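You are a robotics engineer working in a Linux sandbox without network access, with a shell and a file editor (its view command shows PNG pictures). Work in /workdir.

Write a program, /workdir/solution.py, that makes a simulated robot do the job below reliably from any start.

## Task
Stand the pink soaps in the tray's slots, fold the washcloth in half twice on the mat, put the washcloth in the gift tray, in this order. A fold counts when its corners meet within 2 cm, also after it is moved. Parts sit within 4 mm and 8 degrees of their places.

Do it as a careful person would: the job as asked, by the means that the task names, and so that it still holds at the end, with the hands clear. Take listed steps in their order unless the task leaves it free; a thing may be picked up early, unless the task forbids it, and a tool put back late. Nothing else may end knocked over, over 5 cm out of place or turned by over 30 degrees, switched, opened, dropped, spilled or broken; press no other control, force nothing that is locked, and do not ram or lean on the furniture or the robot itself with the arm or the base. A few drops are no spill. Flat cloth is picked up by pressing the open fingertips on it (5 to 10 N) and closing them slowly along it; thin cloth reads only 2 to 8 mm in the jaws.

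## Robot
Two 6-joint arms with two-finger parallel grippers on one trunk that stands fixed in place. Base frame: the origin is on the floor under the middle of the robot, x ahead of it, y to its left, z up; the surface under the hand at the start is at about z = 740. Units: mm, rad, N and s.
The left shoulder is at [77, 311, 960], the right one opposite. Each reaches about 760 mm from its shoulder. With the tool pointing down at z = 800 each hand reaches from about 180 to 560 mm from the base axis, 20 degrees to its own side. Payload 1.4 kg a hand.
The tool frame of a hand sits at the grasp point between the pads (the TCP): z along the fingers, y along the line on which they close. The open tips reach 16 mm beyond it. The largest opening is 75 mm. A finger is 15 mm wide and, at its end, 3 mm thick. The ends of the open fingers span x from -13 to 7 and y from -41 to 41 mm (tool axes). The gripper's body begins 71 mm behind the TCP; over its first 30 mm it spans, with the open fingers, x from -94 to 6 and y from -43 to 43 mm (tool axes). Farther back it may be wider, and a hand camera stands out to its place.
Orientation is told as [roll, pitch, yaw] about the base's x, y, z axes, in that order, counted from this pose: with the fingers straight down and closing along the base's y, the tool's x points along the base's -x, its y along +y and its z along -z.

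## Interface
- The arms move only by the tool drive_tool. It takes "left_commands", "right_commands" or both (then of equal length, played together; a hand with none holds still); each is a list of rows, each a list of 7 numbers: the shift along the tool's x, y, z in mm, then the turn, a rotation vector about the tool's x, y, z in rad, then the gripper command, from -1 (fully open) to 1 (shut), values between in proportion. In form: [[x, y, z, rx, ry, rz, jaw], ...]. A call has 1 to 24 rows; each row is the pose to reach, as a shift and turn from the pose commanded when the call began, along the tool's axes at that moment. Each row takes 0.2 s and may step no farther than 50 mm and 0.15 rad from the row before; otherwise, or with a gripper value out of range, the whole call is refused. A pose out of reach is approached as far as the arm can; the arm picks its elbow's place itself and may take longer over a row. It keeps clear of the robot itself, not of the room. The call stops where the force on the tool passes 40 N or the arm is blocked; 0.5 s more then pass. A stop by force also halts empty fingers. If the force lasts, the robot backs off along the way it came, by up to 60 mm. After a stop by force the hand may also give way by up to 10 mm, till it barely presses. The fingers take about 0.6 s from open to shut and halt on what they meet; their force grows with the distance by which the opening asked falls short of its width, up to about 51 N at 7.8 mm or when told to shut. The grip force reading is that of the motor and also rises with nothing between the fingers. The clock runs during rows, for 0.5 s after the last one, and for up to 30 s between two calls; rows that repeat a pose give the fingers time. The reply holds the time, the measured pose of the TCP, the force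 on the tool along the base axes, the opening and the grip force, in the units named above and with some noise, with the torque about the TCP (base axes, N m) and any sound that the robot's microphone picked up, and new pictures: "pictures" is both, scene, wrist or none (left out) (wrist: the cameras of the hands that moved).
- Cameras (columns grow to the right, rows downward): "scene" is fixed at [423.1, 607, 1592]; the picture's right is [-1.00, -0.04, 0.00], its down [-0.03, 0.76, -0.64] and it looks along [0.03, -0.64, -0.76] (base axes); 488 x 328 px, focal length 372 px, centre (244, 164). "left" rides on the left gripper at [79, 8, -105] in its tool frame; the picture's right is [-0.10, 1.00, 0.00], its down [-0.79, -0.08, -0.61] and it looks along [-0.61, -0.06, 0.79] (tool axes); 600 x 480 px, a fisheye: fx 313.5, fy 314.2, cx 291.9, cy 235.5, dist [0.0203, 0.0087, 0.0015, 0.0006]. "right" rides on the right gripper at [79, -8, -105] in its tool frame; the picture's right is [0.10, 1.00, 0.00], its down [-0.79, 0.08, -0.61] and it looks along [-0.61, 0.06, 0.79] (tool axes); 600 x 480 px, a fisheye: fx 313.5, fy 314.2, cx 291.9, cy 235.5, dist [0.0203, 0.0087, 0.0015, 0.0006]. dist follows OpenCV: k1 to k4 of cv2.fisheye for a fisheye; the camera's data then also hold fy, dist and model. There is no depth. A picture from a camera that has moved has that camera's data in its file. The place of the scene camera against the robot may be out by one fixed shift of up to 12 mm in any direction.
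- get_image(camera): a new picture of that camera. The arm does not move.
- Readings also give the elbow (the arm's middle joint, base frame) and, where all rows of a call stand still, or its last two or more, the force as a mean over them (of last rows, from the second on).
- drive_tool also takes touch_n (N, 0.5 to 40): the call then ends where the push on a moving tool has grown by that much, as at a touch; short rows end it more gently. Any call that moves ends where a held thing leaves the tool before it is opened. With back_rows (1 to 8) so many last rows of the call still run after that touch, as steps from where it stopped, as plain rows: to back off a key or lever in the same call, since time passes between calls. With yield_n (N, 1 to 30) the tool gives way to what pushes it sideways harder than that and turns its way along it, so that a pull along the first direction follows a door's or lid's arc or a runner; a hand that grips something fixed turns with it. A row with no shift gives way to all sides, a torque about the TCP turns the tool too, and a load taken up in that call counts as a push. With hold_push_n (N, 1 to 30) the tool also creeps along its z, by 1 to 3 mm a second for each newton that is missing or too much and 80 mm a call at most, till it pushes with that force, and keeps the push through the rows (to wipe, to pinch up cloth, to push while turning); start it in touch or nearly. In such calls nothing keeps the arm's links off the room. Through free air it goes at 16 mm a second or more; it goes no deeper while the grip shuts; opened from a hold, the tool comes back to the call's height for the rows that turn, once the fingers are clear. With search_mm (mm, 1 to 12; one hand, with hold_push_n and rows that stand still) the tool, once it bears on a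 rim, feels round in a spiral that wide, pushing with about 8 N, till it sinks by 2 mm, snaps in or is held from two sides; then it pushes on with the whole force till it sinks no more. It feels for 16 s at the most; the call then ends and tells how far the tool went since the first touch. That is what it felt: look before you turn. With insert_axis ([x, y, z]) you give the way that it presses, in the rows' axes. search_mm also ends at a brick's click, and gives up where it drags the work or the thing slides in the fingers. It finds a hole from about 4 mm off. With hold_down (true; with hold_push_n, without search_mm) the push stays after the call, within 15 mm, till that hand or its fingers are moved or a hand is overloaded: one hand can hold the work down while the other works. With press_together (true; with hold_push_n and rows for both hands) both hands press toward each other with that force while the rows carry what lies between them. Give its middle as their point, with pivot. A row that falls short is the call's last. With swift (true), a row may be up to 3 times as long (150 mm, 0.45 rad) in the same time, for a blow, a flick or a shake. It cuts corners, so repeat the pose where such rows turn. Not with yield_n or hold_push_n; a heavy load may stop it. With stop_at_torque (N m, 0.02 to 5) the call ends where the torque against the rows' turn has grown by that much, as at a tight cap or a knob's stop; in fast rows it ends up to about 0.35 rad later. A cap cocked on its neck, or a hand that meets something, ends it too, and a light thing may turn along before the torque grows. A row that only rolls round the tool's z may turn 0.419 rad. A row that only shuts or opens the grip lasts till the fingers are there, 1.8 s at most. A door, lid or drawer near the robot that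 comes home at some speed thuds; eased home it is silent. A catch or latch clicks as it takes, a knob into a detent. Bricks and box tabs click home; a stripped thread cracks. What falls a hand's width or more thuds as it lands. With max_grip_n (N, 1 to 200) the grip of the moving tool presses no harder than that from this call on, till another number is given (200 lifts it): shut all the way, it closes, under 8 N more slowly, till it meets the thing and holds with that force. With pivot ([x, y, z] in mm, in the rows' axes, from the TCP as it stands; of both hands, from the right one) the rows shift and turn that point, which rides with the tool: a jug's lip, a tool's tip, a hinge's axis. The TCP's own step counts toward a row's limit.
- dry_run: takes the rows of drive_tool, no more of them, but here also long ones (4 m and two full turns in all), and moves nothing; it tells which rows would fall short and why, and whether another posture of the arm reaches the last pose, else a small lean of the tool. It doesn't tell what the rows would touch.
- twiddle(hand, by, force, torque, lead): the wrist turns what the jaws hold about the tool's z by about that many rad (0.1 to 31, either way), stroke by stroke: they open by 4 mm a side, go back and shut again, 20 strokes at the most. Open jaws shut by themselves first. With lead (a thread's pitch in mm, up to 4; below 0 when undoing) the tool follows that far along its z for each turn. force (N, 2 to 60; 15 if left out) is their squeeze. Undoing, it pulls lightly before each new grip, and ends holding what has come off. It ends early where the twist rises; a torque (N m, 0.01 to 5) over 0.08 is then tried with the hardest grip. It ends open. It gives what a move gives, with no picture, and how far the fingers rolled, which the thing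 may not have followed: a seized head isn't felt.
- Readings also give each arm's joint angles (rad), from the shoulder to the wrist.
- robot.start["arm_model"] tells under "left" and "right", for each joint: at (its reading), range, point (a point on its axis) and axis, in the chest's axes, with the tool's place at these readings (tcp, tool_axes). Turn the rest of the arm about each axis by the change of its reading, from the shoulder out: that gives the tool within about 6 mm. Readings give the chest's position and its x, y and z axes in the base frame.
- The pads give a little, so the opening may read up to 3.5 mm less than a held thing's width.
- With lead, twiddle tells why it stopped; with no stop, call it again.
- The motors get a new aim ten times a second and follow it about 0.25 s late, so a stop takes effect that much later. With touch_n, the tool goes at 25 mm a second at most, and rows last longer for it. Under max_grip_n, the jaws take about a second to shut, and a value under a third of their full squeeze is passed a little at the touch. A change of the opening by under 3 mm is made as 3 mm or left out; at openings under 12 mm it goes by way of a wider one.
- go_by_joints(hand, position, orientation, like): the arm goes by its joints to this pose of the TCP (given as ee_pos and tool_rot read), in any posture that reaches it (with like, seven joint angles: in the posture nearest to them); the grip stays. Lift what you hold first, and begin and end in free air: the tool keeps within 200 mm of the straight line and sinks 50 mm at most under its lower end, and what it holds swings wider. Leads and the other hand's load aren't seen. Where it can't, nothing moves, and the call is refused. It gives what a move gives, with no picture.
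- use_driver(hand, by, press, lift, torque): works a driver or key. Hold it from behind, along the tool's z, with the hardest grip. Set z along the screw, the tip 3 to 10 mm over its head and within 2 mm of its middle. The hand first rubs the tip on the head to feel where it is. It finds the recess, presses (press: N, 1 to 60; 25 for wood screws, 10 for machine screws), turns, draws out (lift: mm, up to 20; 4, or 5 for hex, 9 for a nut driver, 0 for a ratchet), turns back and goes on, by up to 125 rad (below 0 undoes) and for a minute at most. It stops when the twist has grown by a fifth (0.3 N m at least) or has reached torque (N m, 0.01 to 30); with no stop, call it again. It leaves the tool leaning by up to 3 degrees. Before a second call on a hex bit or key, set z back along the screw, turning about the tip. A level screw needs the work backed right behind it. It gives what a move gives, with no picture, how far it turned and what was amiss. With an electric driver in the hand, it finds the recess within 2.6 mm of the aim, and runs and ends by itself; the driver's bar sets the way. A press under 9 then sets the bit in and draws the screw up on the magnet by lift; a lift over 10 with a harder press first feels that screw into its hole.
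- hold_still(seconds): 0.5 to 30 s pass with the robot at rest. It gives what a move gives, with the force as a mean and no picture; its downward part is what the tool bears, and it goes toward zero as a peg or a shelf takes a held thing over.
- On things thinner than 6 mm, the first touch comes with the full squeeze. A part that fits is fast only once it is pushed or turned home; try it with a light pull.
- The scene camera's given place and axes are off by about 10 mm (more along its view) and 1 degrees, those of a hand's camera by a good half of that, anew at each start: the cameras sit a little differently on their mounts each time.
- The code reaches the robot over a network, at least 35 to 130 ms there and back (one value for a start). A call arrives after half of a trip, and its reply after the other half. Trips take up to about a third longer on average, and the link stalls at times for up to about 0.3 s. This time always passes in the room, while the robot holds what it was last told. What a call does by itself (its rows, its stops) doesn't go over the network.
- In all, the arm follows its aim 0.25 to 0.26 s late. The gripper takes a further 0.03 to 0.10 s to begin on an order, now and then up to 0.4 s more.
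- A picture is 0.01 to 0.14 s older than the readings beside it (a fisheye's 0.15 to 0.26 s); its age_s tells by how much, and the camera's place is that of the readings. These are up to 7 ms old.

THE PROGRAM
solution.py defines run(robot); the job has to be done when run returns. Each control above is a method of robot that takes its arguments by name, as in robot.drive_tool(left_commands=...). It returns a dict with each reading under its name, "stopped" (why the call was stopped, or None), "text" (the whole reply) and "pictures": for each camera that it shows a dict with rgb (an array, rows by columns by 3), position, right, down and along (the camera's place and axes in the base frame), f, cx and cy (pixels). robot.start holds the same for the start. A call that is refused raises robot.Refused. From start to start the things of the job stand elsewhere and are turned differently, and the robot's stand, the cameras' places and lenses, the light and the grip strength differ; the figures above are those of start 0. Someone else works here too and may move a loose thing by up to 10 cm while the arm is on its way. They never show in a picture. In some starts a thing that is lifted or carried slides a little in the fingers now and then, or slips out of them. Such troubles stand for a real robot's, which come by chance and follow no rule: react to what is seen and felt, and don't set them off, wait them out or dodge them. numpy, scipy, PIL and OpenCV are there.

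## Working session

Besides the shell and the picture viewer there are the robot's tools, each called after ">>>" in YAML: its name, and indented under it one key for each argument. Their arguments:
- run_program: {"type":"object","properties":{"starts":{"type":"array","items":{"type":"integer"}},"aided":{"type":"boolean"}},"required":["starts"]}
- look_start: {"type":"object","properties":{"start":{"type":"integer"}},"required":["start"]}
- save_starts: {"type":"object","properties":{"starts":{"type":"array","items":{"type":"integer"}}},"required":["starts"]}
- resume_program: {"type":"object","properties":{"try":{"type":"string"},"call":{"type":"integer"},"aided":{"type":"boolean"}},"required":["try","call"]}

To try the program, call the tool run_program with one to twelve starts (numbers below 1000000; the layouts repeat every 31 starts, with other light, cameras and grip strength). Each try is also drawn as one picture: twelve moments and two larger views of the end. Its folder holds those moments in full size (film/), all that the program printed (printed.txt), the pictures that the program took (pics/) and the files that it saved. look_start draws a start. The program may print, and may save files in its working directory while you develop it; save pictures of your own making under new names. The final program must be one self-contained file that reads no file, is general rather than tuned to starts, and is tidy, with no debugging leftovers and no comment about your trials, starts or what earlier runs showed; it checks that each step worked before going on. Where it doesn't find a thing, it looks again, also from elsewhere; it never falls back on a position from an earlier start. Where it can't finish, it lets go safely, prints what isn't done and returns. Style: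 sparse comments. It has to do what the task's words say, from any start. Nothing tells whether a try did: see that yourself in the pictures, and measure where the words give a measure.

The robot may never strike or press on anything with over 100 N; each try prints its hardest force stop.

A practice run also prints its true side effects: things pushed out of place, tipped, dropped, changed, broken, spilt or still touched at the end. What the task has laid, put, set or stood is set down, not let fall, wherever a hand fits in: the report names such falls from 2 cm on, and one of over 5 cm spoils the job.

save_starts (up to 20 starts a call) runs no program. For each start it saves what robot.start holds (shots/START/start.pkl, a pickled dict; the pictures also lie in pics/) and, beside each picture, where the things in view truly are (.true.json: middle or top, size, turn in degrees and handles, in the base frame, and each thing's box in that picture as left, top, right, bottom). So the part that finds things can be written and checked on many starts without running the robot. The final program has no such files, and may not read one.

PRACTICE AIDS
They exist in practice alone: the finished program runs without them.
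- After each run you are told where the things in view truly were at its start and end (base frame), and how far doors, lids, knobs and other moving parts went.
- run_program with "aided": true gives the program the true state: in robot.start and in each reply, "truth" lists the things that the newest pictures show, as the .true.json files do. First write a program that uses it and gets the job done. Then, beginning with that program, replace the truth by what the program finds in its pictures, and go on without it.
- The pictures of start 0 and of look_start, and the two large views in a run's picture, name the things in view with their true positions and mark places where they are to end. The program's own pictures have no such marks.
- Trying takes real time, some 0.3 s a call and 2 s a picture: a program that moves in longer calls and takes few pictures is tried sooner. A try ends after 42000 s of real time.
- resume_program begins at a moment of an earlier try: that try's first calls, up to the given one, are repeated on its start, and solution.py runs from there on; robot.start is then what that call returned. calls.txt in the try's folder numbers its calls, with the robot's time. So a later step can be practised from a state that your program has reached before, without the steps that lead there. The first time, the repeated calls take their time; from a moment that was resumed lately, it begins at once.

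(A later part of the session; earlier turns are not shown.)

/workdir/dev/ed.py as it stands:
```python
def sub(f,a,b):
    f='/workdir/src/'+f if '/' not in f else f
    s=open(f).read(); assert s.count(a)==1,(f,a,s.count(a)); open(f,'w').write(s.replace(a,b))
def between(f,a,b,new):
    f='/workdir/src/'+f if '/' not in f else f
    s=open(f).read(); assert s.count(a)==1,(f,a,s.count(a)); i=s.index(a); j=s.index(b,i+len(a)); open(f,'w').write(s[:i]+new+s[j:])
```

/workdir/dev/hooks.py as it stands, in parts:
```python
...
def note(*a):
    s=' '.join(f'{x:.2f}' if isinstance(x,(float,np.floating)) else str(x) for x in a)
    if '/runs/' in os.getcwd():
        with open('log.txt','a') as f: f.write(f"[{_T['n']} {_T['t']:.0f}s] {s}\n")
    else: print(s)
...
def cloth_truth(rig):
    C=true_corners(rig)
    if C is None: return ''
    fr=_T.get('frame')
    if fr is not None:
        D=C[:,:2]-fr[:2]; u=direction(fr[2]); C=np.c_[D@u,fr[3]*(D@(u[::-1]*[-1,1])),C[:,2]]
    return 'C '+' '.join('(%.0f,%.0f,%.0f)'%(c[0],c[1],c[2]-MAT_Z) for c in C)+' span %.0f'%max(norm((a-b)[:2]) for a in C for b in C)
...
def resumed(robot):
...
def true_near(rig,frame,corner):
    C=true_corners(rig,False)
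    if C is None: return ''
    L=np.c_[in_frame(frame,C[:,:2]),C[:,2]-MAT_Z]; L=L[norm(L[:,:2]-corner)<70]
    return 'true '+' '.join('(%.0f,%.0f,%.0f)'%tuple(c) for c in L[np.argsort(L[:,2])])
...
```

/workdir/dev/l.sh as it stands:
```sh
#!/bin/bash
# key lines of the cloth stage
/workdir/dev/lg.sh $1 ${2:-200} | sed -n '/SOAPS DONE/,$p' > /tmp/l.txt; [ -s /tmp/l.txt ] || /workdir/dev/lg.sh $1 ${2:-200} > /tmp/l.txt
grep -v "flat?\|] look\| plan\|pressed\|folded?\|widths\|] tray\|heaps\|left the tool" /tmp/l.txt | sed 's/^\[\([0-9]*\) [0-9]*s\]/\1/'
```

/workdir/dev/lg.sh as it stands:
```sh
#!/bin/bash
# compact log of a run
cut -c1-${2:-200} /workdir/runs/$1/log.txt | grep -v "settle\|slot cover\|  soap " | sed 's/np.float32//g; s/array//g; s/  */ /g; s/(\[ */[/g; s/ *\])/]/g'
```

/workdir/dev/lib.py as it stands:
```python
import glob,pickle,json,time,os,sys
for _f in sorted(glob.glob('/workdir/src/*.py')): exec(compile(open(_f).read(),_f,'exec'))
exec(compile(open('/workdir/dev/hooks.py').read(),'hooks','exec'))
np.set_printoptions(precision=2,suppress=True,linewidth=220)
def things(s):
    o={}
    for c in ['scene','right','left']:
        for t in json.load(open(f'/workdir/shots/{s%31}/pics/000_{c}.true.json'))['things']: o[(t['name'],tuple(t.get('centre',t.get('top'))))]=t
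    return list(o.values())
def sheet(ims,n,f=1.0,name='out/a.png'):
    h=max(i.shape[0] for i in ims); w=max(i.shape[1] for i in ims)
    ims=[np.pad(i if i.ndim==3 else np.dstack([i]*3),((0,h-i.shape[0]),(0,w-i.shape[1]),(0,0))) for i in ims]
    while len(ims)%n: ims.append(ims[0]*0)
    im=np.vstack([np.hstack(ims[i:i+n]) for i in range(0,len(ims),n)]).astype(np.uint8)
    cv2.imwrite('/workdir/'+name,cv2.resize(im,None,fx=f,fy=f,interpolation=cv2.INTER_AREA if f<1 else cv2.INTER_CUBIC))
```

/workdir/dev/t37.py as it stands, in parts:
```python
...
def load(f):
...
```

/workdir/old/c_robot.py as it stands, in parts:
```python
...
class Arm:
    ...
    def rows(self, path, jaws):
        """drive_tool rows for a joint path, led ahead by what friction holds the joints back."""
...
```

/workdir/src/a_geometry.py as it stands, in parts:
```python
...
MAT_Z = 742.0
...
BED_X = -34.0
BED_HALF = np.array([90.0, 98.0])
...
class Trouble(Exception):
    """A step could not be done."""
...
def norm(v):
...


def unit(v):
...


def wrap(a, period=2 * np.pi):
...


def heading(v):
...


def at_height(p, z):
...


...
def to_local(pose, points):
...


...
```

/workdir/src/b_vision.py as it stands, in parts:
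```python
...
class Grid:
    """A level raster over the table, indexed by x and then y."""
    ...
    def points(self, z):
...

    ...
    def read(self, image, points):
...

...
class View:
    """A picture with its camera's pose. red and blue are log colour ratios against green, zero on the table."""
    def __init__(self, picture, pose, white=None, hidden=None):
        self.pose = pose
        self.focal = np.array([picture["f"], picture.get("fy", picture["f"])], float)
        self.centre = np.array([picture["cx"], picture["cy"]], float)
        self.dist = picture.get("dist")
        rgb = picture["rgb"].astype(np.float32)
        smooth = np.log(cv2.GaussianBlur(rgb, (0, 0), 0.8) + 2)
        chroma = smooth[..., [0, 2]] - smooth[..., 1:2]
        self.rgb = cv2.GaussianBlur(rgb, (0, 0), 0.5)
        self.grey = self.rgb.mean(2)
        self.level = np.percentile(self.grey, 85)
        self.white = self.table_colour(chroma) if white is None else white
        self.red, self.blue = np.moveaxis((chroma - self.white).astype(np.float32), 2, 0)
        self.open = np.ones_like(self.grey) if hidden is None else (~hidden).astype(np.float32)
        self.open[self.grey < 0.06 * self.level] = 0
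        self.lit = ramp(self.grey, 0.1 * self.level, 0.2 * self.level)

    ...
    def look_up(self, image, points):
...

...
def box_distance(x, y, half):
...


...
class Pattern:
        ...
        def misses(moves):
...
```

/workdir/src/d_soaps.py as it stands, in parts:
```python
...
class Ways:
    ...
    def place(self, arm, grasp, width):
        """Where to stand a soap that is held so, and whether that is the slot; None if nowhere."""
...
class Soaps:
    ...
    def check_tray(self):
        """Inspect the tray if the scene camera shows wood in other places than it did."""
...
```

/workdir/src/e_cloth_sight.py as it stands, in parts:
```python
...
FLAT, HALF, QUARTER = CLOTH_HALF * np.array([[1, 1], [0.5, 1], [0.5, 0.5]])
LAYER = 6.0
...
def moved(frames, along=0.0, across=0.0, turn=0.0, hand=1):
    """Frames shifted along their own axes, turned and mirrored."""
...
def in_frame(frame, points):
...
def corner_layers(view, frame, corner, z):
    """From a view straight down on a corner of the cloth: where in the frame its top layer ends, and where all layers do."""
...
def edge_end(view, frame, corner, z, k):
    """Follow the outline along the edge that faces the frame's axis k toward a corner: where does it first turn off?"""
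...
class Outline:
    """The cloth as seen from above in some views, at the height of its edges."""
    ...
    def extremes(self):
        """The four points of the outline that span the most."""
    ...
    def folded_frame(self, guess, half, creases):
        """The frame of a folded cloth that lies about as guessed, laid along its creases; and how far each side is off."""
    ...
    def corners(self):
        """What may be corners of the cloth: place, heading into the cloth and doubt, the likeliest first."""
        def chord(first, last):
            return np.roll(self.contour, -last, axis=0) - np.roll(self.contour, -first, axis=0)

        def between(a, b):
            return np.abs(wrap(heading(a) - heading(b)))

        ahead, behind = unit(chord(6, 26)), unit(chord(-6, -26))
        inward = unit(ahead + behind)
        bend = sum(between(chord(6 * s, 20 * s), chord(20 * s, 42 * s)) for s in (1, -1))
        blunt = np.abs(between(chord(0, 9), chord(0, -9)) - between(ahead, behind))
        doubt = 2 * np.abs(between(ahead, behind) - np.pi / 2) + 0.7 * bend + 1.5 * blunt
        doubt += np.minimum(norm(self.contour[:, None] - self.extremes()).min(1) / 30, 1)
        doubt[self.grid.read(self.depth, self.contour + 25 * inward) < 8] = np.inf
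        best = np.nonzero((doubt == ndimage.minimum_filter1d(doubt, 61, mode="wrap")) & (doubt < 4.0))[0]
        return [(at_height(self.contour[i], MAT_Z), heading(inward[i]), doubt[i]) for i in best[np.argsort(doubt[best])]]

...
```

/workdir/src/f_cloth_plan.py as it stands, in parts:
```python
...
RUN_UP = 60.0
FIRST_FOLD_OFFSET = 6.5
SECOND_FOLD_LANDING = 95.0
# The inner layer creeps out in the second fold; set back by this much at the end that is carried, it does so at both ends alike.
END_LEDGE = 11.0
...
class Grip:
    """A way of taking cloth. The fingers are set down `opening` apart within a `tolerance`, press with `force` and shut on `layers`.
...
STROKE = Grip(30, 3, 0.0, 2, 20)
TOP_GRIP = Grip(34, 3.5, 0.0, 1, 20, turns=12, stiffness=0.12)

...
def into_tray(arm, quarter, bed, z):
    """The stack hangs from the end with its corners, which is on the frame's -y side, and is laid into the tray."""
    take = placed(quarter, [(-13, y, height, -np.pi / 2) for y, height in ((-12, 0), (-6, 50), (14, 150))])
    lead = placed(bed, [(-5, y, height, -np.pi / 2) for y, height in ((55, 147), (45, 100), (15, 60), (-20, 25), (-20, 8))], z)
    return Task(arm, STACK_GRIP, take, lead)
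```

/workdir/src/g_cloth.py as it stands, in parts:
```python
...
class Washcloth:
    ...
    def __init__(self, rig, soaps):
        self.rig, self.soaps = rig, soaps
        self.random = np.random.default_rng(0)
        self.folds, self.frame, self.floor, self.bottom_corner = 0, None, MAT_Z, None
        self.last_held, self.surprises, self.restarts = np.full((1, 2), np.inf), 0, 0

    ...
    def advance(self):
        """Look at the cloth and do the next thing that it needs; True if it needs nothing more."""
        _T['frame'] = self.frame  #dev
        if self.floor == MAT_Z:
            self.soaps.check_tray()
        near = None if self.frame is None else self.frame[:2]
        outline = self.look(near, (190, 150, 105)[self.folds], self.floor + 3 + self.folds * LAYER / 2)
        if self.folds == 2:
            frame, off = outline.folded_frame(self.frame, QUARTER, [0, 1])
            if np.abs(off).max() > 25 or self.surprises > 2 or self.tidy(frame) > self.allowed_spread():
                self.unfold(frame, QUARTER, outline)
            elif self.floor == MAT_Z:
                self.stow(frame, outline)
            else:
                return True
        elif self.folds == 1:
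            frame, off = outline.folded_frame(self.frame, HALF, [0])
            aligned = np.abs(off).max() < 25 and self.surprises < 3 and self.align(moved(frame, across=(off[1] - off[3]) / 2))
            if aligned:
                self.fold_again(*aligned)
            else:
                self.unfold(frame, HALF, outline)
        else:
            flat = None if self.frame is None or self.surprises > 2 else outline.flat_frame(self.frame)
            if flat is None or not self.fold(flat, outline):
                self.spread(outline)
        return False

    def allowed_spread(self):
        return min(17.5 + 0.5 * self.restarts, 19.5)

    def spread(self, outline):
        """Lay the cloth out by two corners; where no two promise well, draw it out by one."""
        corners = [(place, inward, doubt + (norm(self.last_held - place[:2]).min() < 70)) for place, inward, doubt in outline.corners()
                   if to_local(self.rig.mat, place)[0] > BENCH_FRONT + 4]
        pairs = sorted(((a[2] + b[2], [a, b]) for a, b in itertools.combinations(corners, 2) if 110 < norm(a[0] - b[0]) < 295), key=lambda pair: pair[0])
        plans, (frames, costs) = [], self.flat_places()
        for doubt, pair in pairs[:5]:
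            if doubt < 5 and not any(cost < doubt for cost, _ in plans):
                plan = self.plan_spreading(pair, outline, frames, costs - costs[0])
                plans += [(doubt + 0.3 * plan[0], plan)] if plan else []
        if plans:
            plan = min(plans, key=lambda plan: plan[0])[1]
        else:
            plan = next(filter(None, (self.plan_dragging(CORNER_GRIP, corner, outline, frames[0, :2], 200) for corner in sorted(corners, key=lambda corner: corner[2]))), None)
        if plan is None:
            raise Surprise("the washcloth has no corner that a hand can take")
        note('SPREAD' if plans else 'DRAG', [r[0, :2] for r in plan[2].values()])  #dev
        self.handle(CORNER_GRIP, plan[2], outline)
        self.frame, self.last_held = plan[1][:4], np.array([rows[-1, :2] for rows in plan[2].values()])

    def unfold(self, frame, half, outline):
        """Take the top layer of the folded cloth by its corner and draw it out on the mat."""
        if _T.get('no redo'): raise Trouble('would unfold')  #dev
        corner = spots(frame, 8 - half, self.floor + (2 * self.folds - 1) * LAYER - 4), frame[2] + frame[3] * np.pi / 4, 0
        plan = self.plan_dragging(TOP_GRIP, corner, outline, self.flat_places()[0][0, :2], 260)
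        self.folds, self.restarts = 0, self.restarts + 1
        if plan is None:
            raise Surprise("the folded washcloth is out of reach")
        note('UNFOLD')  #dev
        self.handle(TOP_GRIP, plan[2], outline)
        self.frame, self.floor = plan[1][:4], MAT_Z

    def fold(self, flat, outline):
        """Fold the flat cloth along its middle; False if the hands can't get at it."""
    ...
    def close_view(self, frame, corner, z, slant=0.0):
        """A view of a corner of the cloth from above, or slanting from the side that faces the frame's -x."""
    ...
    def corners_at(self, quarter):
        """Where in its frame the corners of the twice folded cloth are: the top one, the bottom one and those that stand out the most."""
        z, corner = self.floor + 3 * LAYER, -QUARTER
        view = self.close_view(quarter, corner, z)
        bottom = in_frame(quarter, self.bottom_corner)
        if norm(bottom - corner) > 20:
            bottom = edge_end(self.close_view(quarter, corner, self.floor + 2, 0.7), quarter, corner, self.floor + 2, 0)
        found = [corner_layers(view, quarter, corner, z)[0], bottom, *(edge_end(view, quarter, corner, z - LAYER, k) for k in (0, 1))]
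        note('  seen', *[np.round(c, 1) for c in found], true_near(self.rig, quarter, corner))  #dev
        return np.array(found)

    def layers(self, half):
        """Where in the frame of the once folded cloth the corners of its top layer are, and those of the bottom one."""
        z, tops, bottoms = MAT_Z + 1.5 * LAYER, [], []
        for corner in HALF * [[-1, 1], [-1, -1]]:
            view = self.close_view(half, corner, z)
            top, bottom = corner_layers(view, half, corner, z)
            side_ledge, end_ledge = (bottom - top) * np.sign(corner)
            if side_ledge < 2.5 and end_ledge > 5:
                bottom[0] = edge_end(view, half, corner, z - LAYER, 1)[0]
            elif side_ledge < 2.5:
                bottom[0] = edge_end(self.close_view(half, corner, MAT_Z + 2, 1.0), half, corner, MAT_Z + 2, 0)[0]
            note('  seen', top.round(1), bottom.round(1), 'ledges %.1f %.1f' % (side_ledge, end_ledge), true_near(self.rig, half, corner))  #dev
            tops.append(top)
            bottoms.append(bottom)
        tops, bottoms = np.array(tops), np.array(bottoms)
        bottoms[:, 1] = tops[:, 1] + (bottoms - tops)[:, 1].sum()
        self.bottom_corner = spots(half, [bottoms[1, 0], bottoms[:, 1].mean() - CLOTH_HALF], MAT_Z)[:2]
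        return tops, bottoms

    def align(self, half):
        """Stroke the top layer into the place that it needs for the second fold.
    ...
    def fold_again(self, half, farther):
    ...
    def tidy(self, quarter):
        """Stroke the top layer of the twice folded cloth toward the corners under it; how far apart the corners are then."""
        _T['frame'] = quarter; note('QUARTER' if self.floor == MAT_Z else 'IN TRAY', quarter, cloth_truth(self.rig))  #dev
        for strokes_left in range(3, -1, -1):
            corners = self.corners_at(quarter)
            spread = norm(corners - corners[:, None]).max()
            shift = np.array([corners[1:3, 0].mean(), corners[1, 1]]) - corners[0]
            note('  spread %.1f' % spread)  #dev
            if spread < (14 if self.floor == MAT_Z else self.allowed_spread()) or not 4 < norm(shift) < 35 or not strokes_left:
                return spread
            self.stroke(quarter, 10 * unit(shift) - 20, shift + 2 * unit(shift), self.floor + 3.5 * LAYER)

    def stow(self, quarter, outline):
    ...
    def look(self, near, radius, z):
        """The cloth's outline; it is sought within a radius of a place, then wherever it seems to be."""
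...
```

View /workdir/out/a.png

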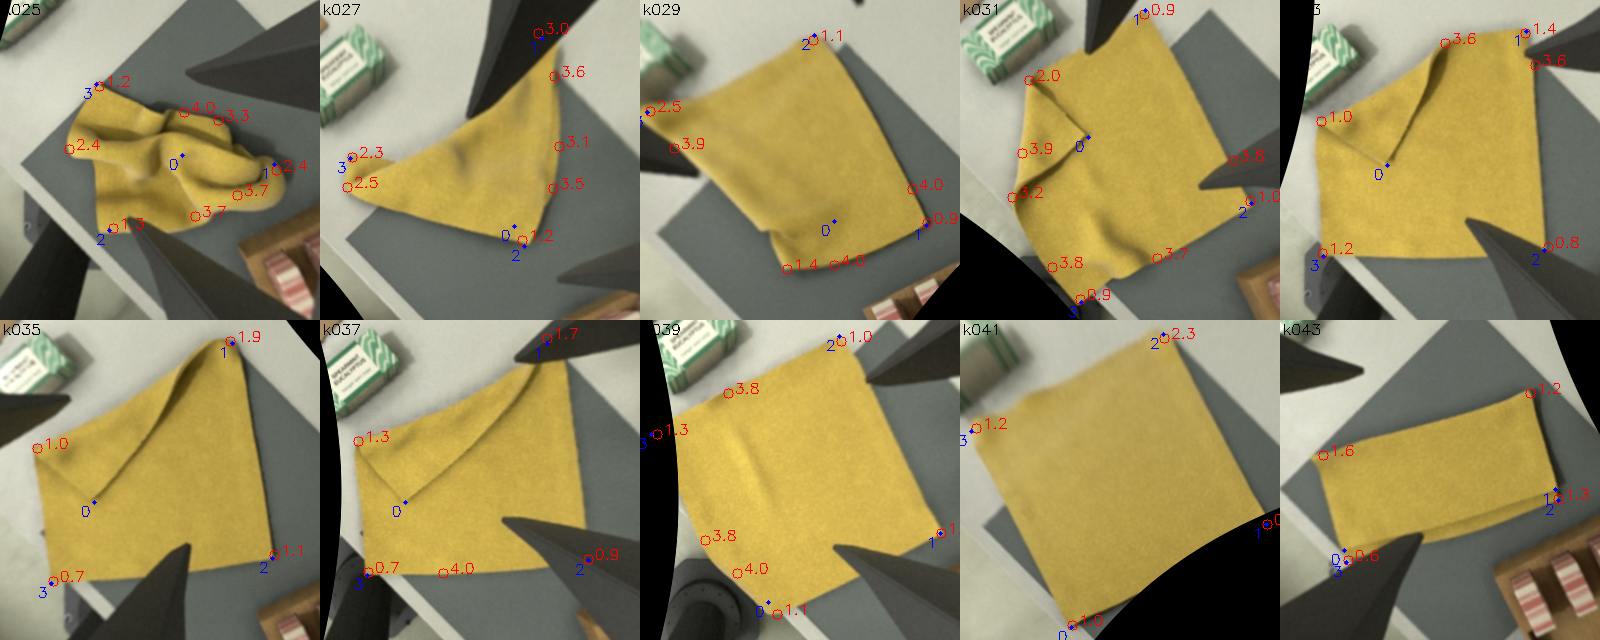

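```bash
cd /workdir
cat > /tmp/e.py <<'E'
exec(open('/workdir/dev/ed.py').read())
sub('b_vision.py','''        self.open = np.ones_like(self.grey) if hidden is None else (~hidden).astype(np.float32)
        self.open[self.grey < 0.06 * self.level] = 0
''','''        self.open = np.float32(ndimage.binary_fill_holes(self.grey > 0.06 * self.level) & (True if hidden is None else ~hidden))
''')
sub('f_cloth_plan.py','FIRST_FOLD_OFFSET = 6.5','FIRST_FOLD_OFFSET = 5.5')
sub('f_cloth_plan.py','SECOND_FOLD_LANDING = 95.0','SECOND_FOLD_LANDING = 102.0')
sub('f_cloth_plan.py','((55, 147), (45, 100), (15, 60), (-20, 25), (-20, 8))','((65, 147), (55, 100), (25, 60), (-10, 25), (-10, 8))')
sub('f_cloth_plan.py','TOP_GRIP = Grip(34, 3.5, 0.0, 1, 20,','TOP_GRIP = Grip(42, 6, 0.0, 2, 20,')
between('g_cloth.py','''        if self.floor == MAT_Z:
            self.soaps.check_tray()''','''        else:
            flat = None''','''        self.soaps.check_tray()
        near = None if self.frame is None else self.frame[:2]
        outline = self.look(near, (190, 150, 105)[self.folds], self.floor + 3 + self.folds * LAYER / 2)
        if self.folds:
            half = (HALF, QUARTER)[self.folds - 1]
            frame, off = outline.folded_frame(self.frame, half, range(self.folds))
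            sound = np.abs(off).max() < 25 and norm(frame[:2] - near) < 45 and self.surprises < 3
            if sound and self.folds == 1 and (aligned := self.align(moved(frame, across=(off[1] - off[3]) / 2))):
                self.fold_again(*aligned)
            elif not sound or self.folds == 1 or self.tidy(frame) > self.allowed_spread():
                self.unfold(frame, half, outline)
            elif self.floor == MAT_Z:
                self.stow(frame, outline)
            elif self.lies_in_tray(outline):
                return True
            else:
                self.unfold(frame, half, outline)
''')
sub('g_cloth.py','''    def allowed_spread(self):
        return min(17.5 + 0.5 * self.restarts, 19.5)
''','''    def allowed_spread(self):
        return min(18 + 0.5 * self.restarts, 19.5)

    def lies_in_tray(self, outline):
        local = to_local(self.soaps.tray, at_height(outline.contour, self.floor))
        return box_distance(local[:, 0] - BED_X, local[:, 1], BED_HALF).max() < 8
''')
sub('g_cloth.py','''        self.folds, self.restarts = 0, self.restarts + 1
''','''        self.folds, self.floor, self.restarts = 0, MAT_Z, self.restarts + 1
''')
sub('g_cloth.py','''        self.frame, self.floor = plan[1][:4], MAT_Z

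    def fold(''','''        self.frame = plan[1][:4]

    def fold(''')
between('g_cloth.py','''        z, corner = self.floor + 3 * LAYER, -QUARTER''','''    def layers(''','''        z, corner = self.floor + 3 * LAYER, -QUARTER
        view = self.close_view(quarter, corner, z)
        top, (side, end) = corner_layers(view, quarter, corner, z)[0], (edge_end(view, quarter, corner, z - LAYER, k) for k in (0, 1))
        bottom = in_frame(quarter, self.bottom_corner) if self.floor == MAT_Z else (side + end) / 2 + [0, END_LEDGE / 2]
        note('  seen', *[np.round(c, 1) for c in (top, bottom, side, end)], true_near(self.rig, quarter, corner))  #dev
        return np.array([top, bottom, side, end])

''')
sub('g_cloth.py','(14 if self.floor == MAT_Z else self.allowed_spread())','(14 if self.floor == MAT_Z else 16)')
E
python3 /tmp/e.py; grep -n "BED_X" src/a_geometry.py
```

```text
25:BED_X = -34.0
```

```bash
cd /workdir; sed -i 's/^BED_X = -34.0/BED_X, BED_HALF = -34.0, np.array([90.0, 98.0])/' src/a_geometry.py; python3 dev/build.py dev; cat > dev/t53.py <<'E'
# collect outlines with true corners
exec(open('/workdir/dev/lib.py').read())
from multiprocessing import Pool
def one(f):
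    try: src,near,z,t,mat,tray=pickle.load(open(f,'rb'))
    except Exception as e: return None
    if not t or abs(z-MAT_Z-3)>1: return None
    views=[View(*s) for s in src]
    try: o=Outline(views,near,z)
    except Surprise: return None
    if not o.whole: return None
    off=at_height(mat[0]-min(_MATS,key=lambda p:norm(p-at_height(mat[0],0))),0)
    pts=o.grid.points(z)
    G=np.array([v.look_up(np.log(v.grey+2),pts) for v in views],np.float16); S=np.array([v.look_up(v.open,pts)>0.99 for v in views])
    return dict(f=f,mask=o.mask,contour=o.contour,origin=o.grid.origin,near=near,z=z,C=np.array(t[0]['own_corners'])+off,G=G,S=S)
F=sorted(glob.glob('/workdir/runs/0[345]*/k*_cloth.pkl'))
with Pool(2) as p: R=[r for r in p.map(one,F) if r]
seen=set(); U=[]
for r in R:
    k=tuple(np.round(r['C']/4).ravel())
    if k not in seen: seen.add(k); U.append(r)
pickle.dump(U,open('/workdir/out/outlines.pkl','wb')); print(len(F),len(R),len(U))
E
time python3 dev/t53.py
```

```text
256 163 125
real	0m29.159s
user	0m44.445s
sys	0m6.636s
```

```bash
cd /workdir; cat > dev/t54.py <<'E'
exec(open('/workdir/dev/lib.py').read())
from scipy.optimize import minimize
U=pickle.load(open('out/outlines.pkl','rb'))
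def make(r):
    o=Outline.__new__(Outline); o.grid=Grid(r['near'],np.array([320,320]),1.25); o.mask=r['mask']; o.contour=r['contour']; o.z=r['z']
    o.depth=ndimage.distance_transform_edt(o.mask)*1.25; o.centre=o.grid.xy[o.mask].mean(0); o.area=o.mask.sum()*1.25**2; return o
def feats(o,r):
    c=o.contour
    chord=lambda a,b:np.roll(c,-b,axis=0)-np.roll(c,-a,axis=0)
    between=lambda a,b:np.abs(wrap(heading(a)-heading(b)))
    ahead,behind=unit(chord(6,26)),unit(chord(-6,-26))
    F={}
    F['angle']=np.abs(between(ahead,behind)-np.pi/2)
    F['obtuse']=np.maximum(between(ahead,behind)-np.pi/2,0)
    F['bend']=sum(between(chord(6*s,20*s),chord(20*s,42*s)) for s in (1,-1))
    F['blunt']=np.abs(between(chord(0,9),chord(0,-9))-between(ahead,behind))
    F['extreme']=np.minimum(norm(c[:,None]-o.extremes()).min(1)/30,1)
    F['long']=np.minimum(np.abs(between(chord(6,60),chord(-6,-60))-np.pi/2),0.5)
    F['long2']=np.minimum(np.abs(between(chord(6,100),chord(-6,-100))-np.pi/2),0.5)
    F['bend2']=sum(np.minimum(between(chord(6*s,45*s),chord(45*s,90*s)),0.4) for s in (1,-1))
    # creases inside
    inward=unit(ahead+behind); G=r['G'].astype(np.float32); 
    sl=np.array([np.where(ndimage.minimum_filter(s,7),ndimage.gaussian_gradient_magnitude(g,1.2),np.nan) for g,s in zip(G,r['S'])])
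    import warnings; warnings.simplefilter('ignore')
    sl=np.nan_to_num(np.nanmean(sl,0))*(o.depth>7); 
    w=cv2.GaussianBlur(np.float32(o.depth>7),(0,0),10); m=cv2.GaussianBlur(np.float32(sl**2),(0,0),10)/np.maximum(w,1e-3)
    F['crease']=np.log(np.maximum(o.grid.read(np.sqrt(m),c+25*inward),1e-3)/np.median(sl[o.depth>7]))
    return F
X=[];Y=[];I=[];D=[]
for n,r in enumerate(U):
    o=make(r); F=feats(o,r)
    for p,h,d in o.corners():
        i=norm(o.contour-p[:2]).argmin(); X.append([F[k][i] for k in F]); Y.append(norm(r['C'][:,:2]-p[:2]).min()<13); I.append(n); D.append(d)
X,Y,D=np.array(X),np.array(Y),np.array(D); names=list(F); print(len(Y),Y.mean())
pickle.dump((X,Y,I,D,names),open('out/cand.pkl','wb'))
E
cat > dev/t55.py <<'E'
import pickle,numpy as np
from scipy.optimize import minimize
X,Y,I,D,names=pickle.load(open('/workdir/out/cand.pkl','rb')); I=np.array(I)
def fit(A,Y):
    A=np.c_[A,np.ones(len(A))]; s=np.where(Y,1,-1)
    return minimize(lambda w:np.logaddexp(0,s*(A@w)).sum()+0.02*w@w,np.zeros(A.shape[1])).x
def cv(A):
    L=0
    for k in range(5):
        t=I%5==k; w=fit(A[~t],Y[~t]); L+=np.logaddexp(0,np.where(Y[t],1,-1)*(np.c_[A[t],np.ones(t.sum())]@w)).sum()
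    return L/len(Y)
print('old',round(cv(D[:,None]),3),fit(D[:,None],Y).round(2))
use=[]
for _ in range(7):
    best=min((cv(X[:,use+[j]]),j) for j in range(len(names)) if j not in use); use.append(best[1]); print([names[j] for j in use],round(best[0],3),fit(X[:,use],Y).round(2))
E
python3 dev/t54.py; python3 dev/t55.py
```

```text
867 0.40484429065743943
old 0.388 [ 1.73 -3.05]
['obtuse'] 0.414 [ 4.62 -1.15]
['obtuse', 'long2'] 0.365 [ 3.7   4.51 -2.01]
['obtuse', 'long2', 'extreme'] 0.353 [ 3.16  3.21  1.69 -1.96]
['obtuse', 'long2', 'extreme', 'blunt'] 0.35 [ 3.65  2.68  1.88  1.26 -2.54]
['obtuse', 'long2', 'extreme', 'blunt', 'angle'] 0.35 [ 4.11  2.79  1.9   1.31 -0.55 -2.55]
['obtuse', 'long2', 'extreme', 'blunt', 'angle', 'bend2'] 0.349 [ 4.26  3.26  2.06  1.42 -0.58 -0.9  -2.45]
['obtuse', 'long2', 'extreme', 'blunt', 'angle', 'bend2', 'long'] 0.349 [ 4.26  2.7   2.05  1.33 -0.82 -1.04  1.08 -2.43]
```

```bash
cd /workdir; cat >> dev/t55.py <<'E'
n=names.index
for cols in ([D,X[:,n('long2')]],[D,X[:,n('long2')],X[:,n('obtuse')]],[X[:,n(k)] for k in ('angle','obtuse','long2','extreme','blunt')]):
    A=np.array(cols).T; print(round(cv(A),3),fit(A,Y).round(2))
E
python3 dev/t55.py | tail -3; for r in 052_start5 052_start17 052_start29 053_start6 053_start11 053_start12 054_start22 054_start21; do echo -n "$r: "; grep -o "SPREAD\|DRAG\|FOLD 1\|UNFOLD" runs/$r/log.txt | uniq -c | tr -s ' \n' ' '; echo; done
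```

```text
0.38 [ 1.38  2.4  -3.04]
0.359 [ 0.64  3.04  2.87 -2.56]
0.35 [-0.55  4.11  2.79  1.9   1.31 -2.55]
052_start5:  4 SPREAD 
052_start17:  4 SPREAD 
052_start29:  2 SPREAD 1 DRAG 1 SPREAD 
053_start6:  2 SPREAD 1 FOLD 1 
053_start11:  3 SPREAD 1 FOLD 1 
053_start12:  3 SPREAD 1 FOLD 1 
054_start22:  8 SPREAD 1 FOLD 1 1 UNFOLD 6 SPREAD 1 FOLD 1 
054_start21:  3 SPREAD 1 FOLD 1 1 UNFOLD 1 SPREAD 2 DRAG 1 SPREAD 2 DRAG 1 SPREAD 1 FOLD 1 1 UNFOLD 2 DRAG 2 SPREAD 1 DRAG 4 SPREAD 1 FOLD 1 
```

```bash
cd /workdir; cat > /tmp/e.py <<'E'
exec(open('/workdir/dev/ed.py').read())
between('e_cloth_sight.py','''        bend = sum(between(''','''        doubt[self.grid.read''','''        obtuse, blunt = between(ahead, behind) - np.pi / 2, np.abs(between(chord(0, 9), chord(0, -9)) - between(ahead, behind))
        askew = np.minimum(np.abs(between(chord(6, 100), chord(-6, -100)) - np.pi / 2), 0.5)
        doubt = 0.3 * obtuse + 2.5 * np.maximum(obtuse, 0) + blunt + 2.5 * askew
        doubt += 1.5 * np.minimum(norm(self.contour[:, None] - self.extremes()).min(1) / 30, 1)
''')
sub('e_cloth_sight.py','(doubt < 4.0)','(doubt < 4.5)')
sub('g_cloth.py','doubt + (norm(self.last_held - place[:2]).min() < 70))','doubt + 0.8 * sum(norm(held - place[:2]) < 70 for held in self.released))')
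sub('g_cloth.py','self.last_held, self.surprises, self.restarts = np.full((1, 2), np.inf), 0, 0','self.released, self.surprises, self.restarts = [], 0, 0')
sub('g_cloth.py','''        self.frame, self.last_held = plan[1][:4], np.array([rows[-1, :2] for rows in plan[2].values()])
''','''        self.frame, self.released = plan[1][:4], self.released[-4:] + [rows[-1, :2] for rows in plan[2].values()]
''')
sub('g_cloth.py','self.folds, self.floor, self.restarts = 0, MAT_Z, self.restarts + 1','self.folds, self.floor, self.released, self.restarts = 0, MAT_Z, [], self.restarts + 1')
E
python3 /tmp/e.py; cat > dev/t56.py <<'E'
exec(open('/workdir/dev/t54.py').read().split('X=[]')[0])
T=[];Fa=[];E=[];top=[]
for r in U:
    o=make(r); cs=o.corners(); d=[norm(r['C'][:,:2]-p[:2]).min() for p,_,_ in cs]
    for (p,h,x),e in zip(cs,d): (T if e<13 else Fa).append(x); E+=[e]*int(e<13)
    top.append(sum(e<13 for e in d[:2]))
print(len(T),len(Fa),np.percentile(T,[10,50,75,90]),np.percentile(Fa,[5,10,25,50]),np.percentile(E,[50,90]),np.bincount(top))
E
python3 dev/t56.py; cp -r src /tmp/new; cp old/src_0111/e_cloth_sight.py src/; python3 dev/t56.py; cp /tmp/new/e_cloth_sight.py src/; rm -r /tmp/new
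```

```text
352 224 [0.5  0.89 1.45 2.1 ] [0.65 0.84 1.34 2.54] [3.23 7.62] [11 36 78]
351 516 [0.68 1.02 1.37 2.25] [1.   1.23 2.14 3.54] [3.16 7.57] [11 39 75]
```

```bash
cd /workdir; cat exp/e27.py; cat > exp/e32.py <<'E'
def run(robot):
    import re
    rig,w=resumed(robot); S=int(re.search(r'start(\d+)',os.getcwd()).group(1))
    w.frame=np.array({21:[415.19,-241.08,0.27,-1],22:[374.55,-207.45,0.27,-1],9:[391.56,3.54,5.51,1]}[S]); w.folds=2; w.surprises=3
    def fold(flat,outline): note('FLAT',cloth_truth(rig)); raise Trouble('flat')
    w.fold=fold
    try: w.run()
    except Trouble as t: note('TROUBLE',t)
E
python3 dev/build.py exp/e32.py
```

```text
def run(robot):
    rig,w=resumed(robot)
    _T['no redo']=True
    try:
        w.run(); note('CLOTH DONE',cloth_truth(rig))
    except Trouble as t: note('TROUBLE',t)
```

>>> resume_program:
  try: "054_start21"
  call: 335
  aided: true

```text
start 21: the program ran to its end; ended at 1119 s after 284 calls; force stops 0; side effects: none; picture: runs/055_start21/film.png
truly, at the start (base frame, mm): gift tray middle [303.0, -593.0, 756.0], turned -82.0 degrees; guest soap middle [545.0, -11.0, 767.0], turned -123.0 degrees; guest soap middle [542.0, -143.0, 767.0], turned 89.0 degrees; guest soap middle [602.0, -184.0, 767.0], turned -179.0 degrees; guest soap middle [692.0, -275.0, 767.0], turned -47.0 degrees; washcloth middle [415.0, -320.0, 762.0], its own corners [[443.0, -331.0, 745.0], [418.0, -439.0, 746.0], [325.0, -235.0, 745.0], [519.0, -226.0, 746.0]], 41% lying open; mat top [423.0, -338.0, 742.0], turned -135.0 degrees; gift tray top [298.0, -559.0, 746.0], turned -82.0 degrees; banded soap bar middle [614.0, -91.0, 755.0], turned -49.0 degrees
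truly, at the end (base frame, mm): gift tray middle [303.0, -592.0, 757.0], turned -82.0 degrees; guest soap middle [290.0, -688.0, 772.0], turned 98.0 degrees; guest soap middle [388.0, -675.0, 772.0], turned -83.0 degrees; guest soap middle [340.0, -681.0, 772.0], turned 97.0 degrees; guest soap middle [241.0, -695.0, 772.0], turned -82.0 degrees; washcloth middle [466.0, -252.0, 745.0], its own corners [[651.0, -307.0, 750.0], [527.0, -70.0, 748.0], [281.0, -192.0, 741.0], [411.0, -438.0, 745.0]], 100% lying open; mat top [423.0, -338.0, 742.0], turned -135.0 degrees; gift tray top [298.0, -558.0, 747.0], turned -82.0 degrees; banded soap bar middle [614.0, -91.0, 755.0], turned -49.0 degrees
truly, parts that move: brown mailer right inner wall turns from 90 (shut) to 0 (open) degrees: -0 at the start, -0 to -0 on the way, -0 at the end; brown mailer right wall top turns from 90 (shut) to 0 (open) degrees: -0 at the start, -0 to -0 on the way, -0 at the end; brown mailer right outer wall turns from 90 (shut) to 0 (open) degrees: -0 at the start, -0 to -0 on the way, -0 at the end; brown mailer front wall turns from 90 (shut) to 0 (open) degrees: 0 at the start, 0 to 0 on the way, 0 at the end; brown mailer right lid wing turns from 90 (shut) to 0 (open) degrees: 0 at the start, 0 to 0 on the way, 0 at the end; brown mailer left front ear turns from 90 (shut) to 0 (open) degrees: -0 at the start, -0 to -0 on the way, -0 at the end; brown mailer back wall turns from 90 (shut) to 0 (open) degrees: -0 at the start, -0 to -0 on the way, -0 at the end; brown mailer lid turns from 90 (shut) to 0 (open) degrees: -0 at the start, -0 to -0 on the way, -0 at the end
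```

```bash
cd /workdir; dev/l.sh 055_start21 150 | grep -v "tray?" | cut -c1-140; python3 dev/t52.py 055_start21 0 15
```

```text
24 left errors [4.61 0.65 0.76] [ 1.15 -0.28 0.24 -0.17 -0.35 0.78 1.75 -1.38 -1.51] [-0.06 -4.96 10.55] [ 0.13 0.05 0.24 -0.13] misfits [
44 right errors [1.05 2.54 0.29] [-0.08 -0.57 0.14 0.1 0.21 1.42 0.43 2.09 -3.29] [-1.52 4.33 11.12] [-0.25 0.56 0.33 -0.2 ] misfits 
72 UNFOLD
79 shut (0.0, [-3.22, -1.51]) C (-52,-57,23) (-56,-68,25) (-61,-82,13) (-68,-69,9) span 27
81 SURPRISE the fingers missed the washcloth
90 SPREAD [[361.77, -197.48], [382.9 , -296.19]]
98 shut (7.2, [3.14, -2.53]) (6.8, [0.97, 2.99]) C (-38,-58,35) (-35,-65,26) (-34,-66,18) (-65,-69,12) span 31
102 led (6.8, [42.43, -11.08, 29.37]) (6.5, [-43.08, 85.44, -1.17]) C (-100,-4,58) (-97,-17,50) (-94,-22,41) (74,70,3) span 1
114 SPREAD [[335.68, -262.23], [477.91, -278.89]]
123 shut (5.8, [2.46, 0.47]) (0.4, [-2.55, -1.15]) C (105,47,46) (82,73,33) (81,80,18) (-20,-63,3) span 175
125 SURPRISE the fingers missed the washcloth
136 SPREAD [[344.58, -260.55], [475.72, -280.95]]
145 shut (4.7, [3.07, 0.07]) (0.0, [-5.9 , 0.09]) C (89,55,48) (72,72,36) (69,77,18) (-21,-63,3) span 167
147 SURPRISE the fingers missed the washcloth
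157 SPREAD [[343.63, -256.9], [477.29, -280.34]]
166 shut (6.1, [0.94, 1.04]) (4.3, [-1.06, -2.56]) C (102,53,42) (74,73,34) (73,74,18) (-8,-43,5) span 146
170 led (4.0, [5.72, -6.87, 13.07]) (2.2, [-4.46, 6.01, 1.43]) C (35,42,33) (-163,65,49) (-161,65,34) (-103,-158,12) span 243
182 SPREAD [[517.89, -91.04], [430.01, -247.49]]
194 shut (5.4, [0.01, -11.57]) (4.0, [2.28, 0.]) C (-31,29,27) (127,109,27) (120,113,13) (128,-123,7) span 236
198 led (5.4, [4.73, -8.49, 14.28]) (2.5, [-8.35, 12.47, 1.9]) C (87,-104,37) (91,103,47) (93,104,32) (-58,-24,3) span 208
211 SPREAD [[436.21, -149.81], [439.5 , -313.66]]
220 shut (4.0, [4.91, -0.2]) (5.8, [-3.84, -1.02]) C (141,-135,1) (147,135,12) (143,116,1) (-44,-18,2) span 270
224 led (4.0, [0.38, -0.41, 6.79]) (4.3, [-2.78, 0.04, 4.58]) C (91,-34,3) (-77,182,0) (-40,117,3) (-92,-123,9) span 306
236 DRAG [[526.91, -264.57]]
244 shut (4.3, [0.58, 3.53]) C (-58,-67,6) (18,175,2) (9,103,3) (122,-118,3) span 310
248 led (3.6, [-2.03, 1.06, 2.13]) C (8,-168,13) (-55,74,7) (9,102,4) (27,-110,3) span 269
259 SPREAD [[425.23, -195.99], [557.03, -358.94]]
267 shut (3.6, [-2.07, 5.96]) (2.2, [-3.02, 1.65]) C (128,10,12) (-80,36,11) (-123,-9,4) (89,-27,3) span 252
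271 led (2.2, [-0.48, 0.99, 4.31]) (2.2, [-1.93, 0.72, 4.05]) C (144,98,23) (-88,160,21) (-183,-78,-1) (83,-159,3) span 371
284 FLAT C (122,-131,8) (132,136,6) (-143,152,-1) (-151,-126,3) span 387
284 TROUBLE flat
```

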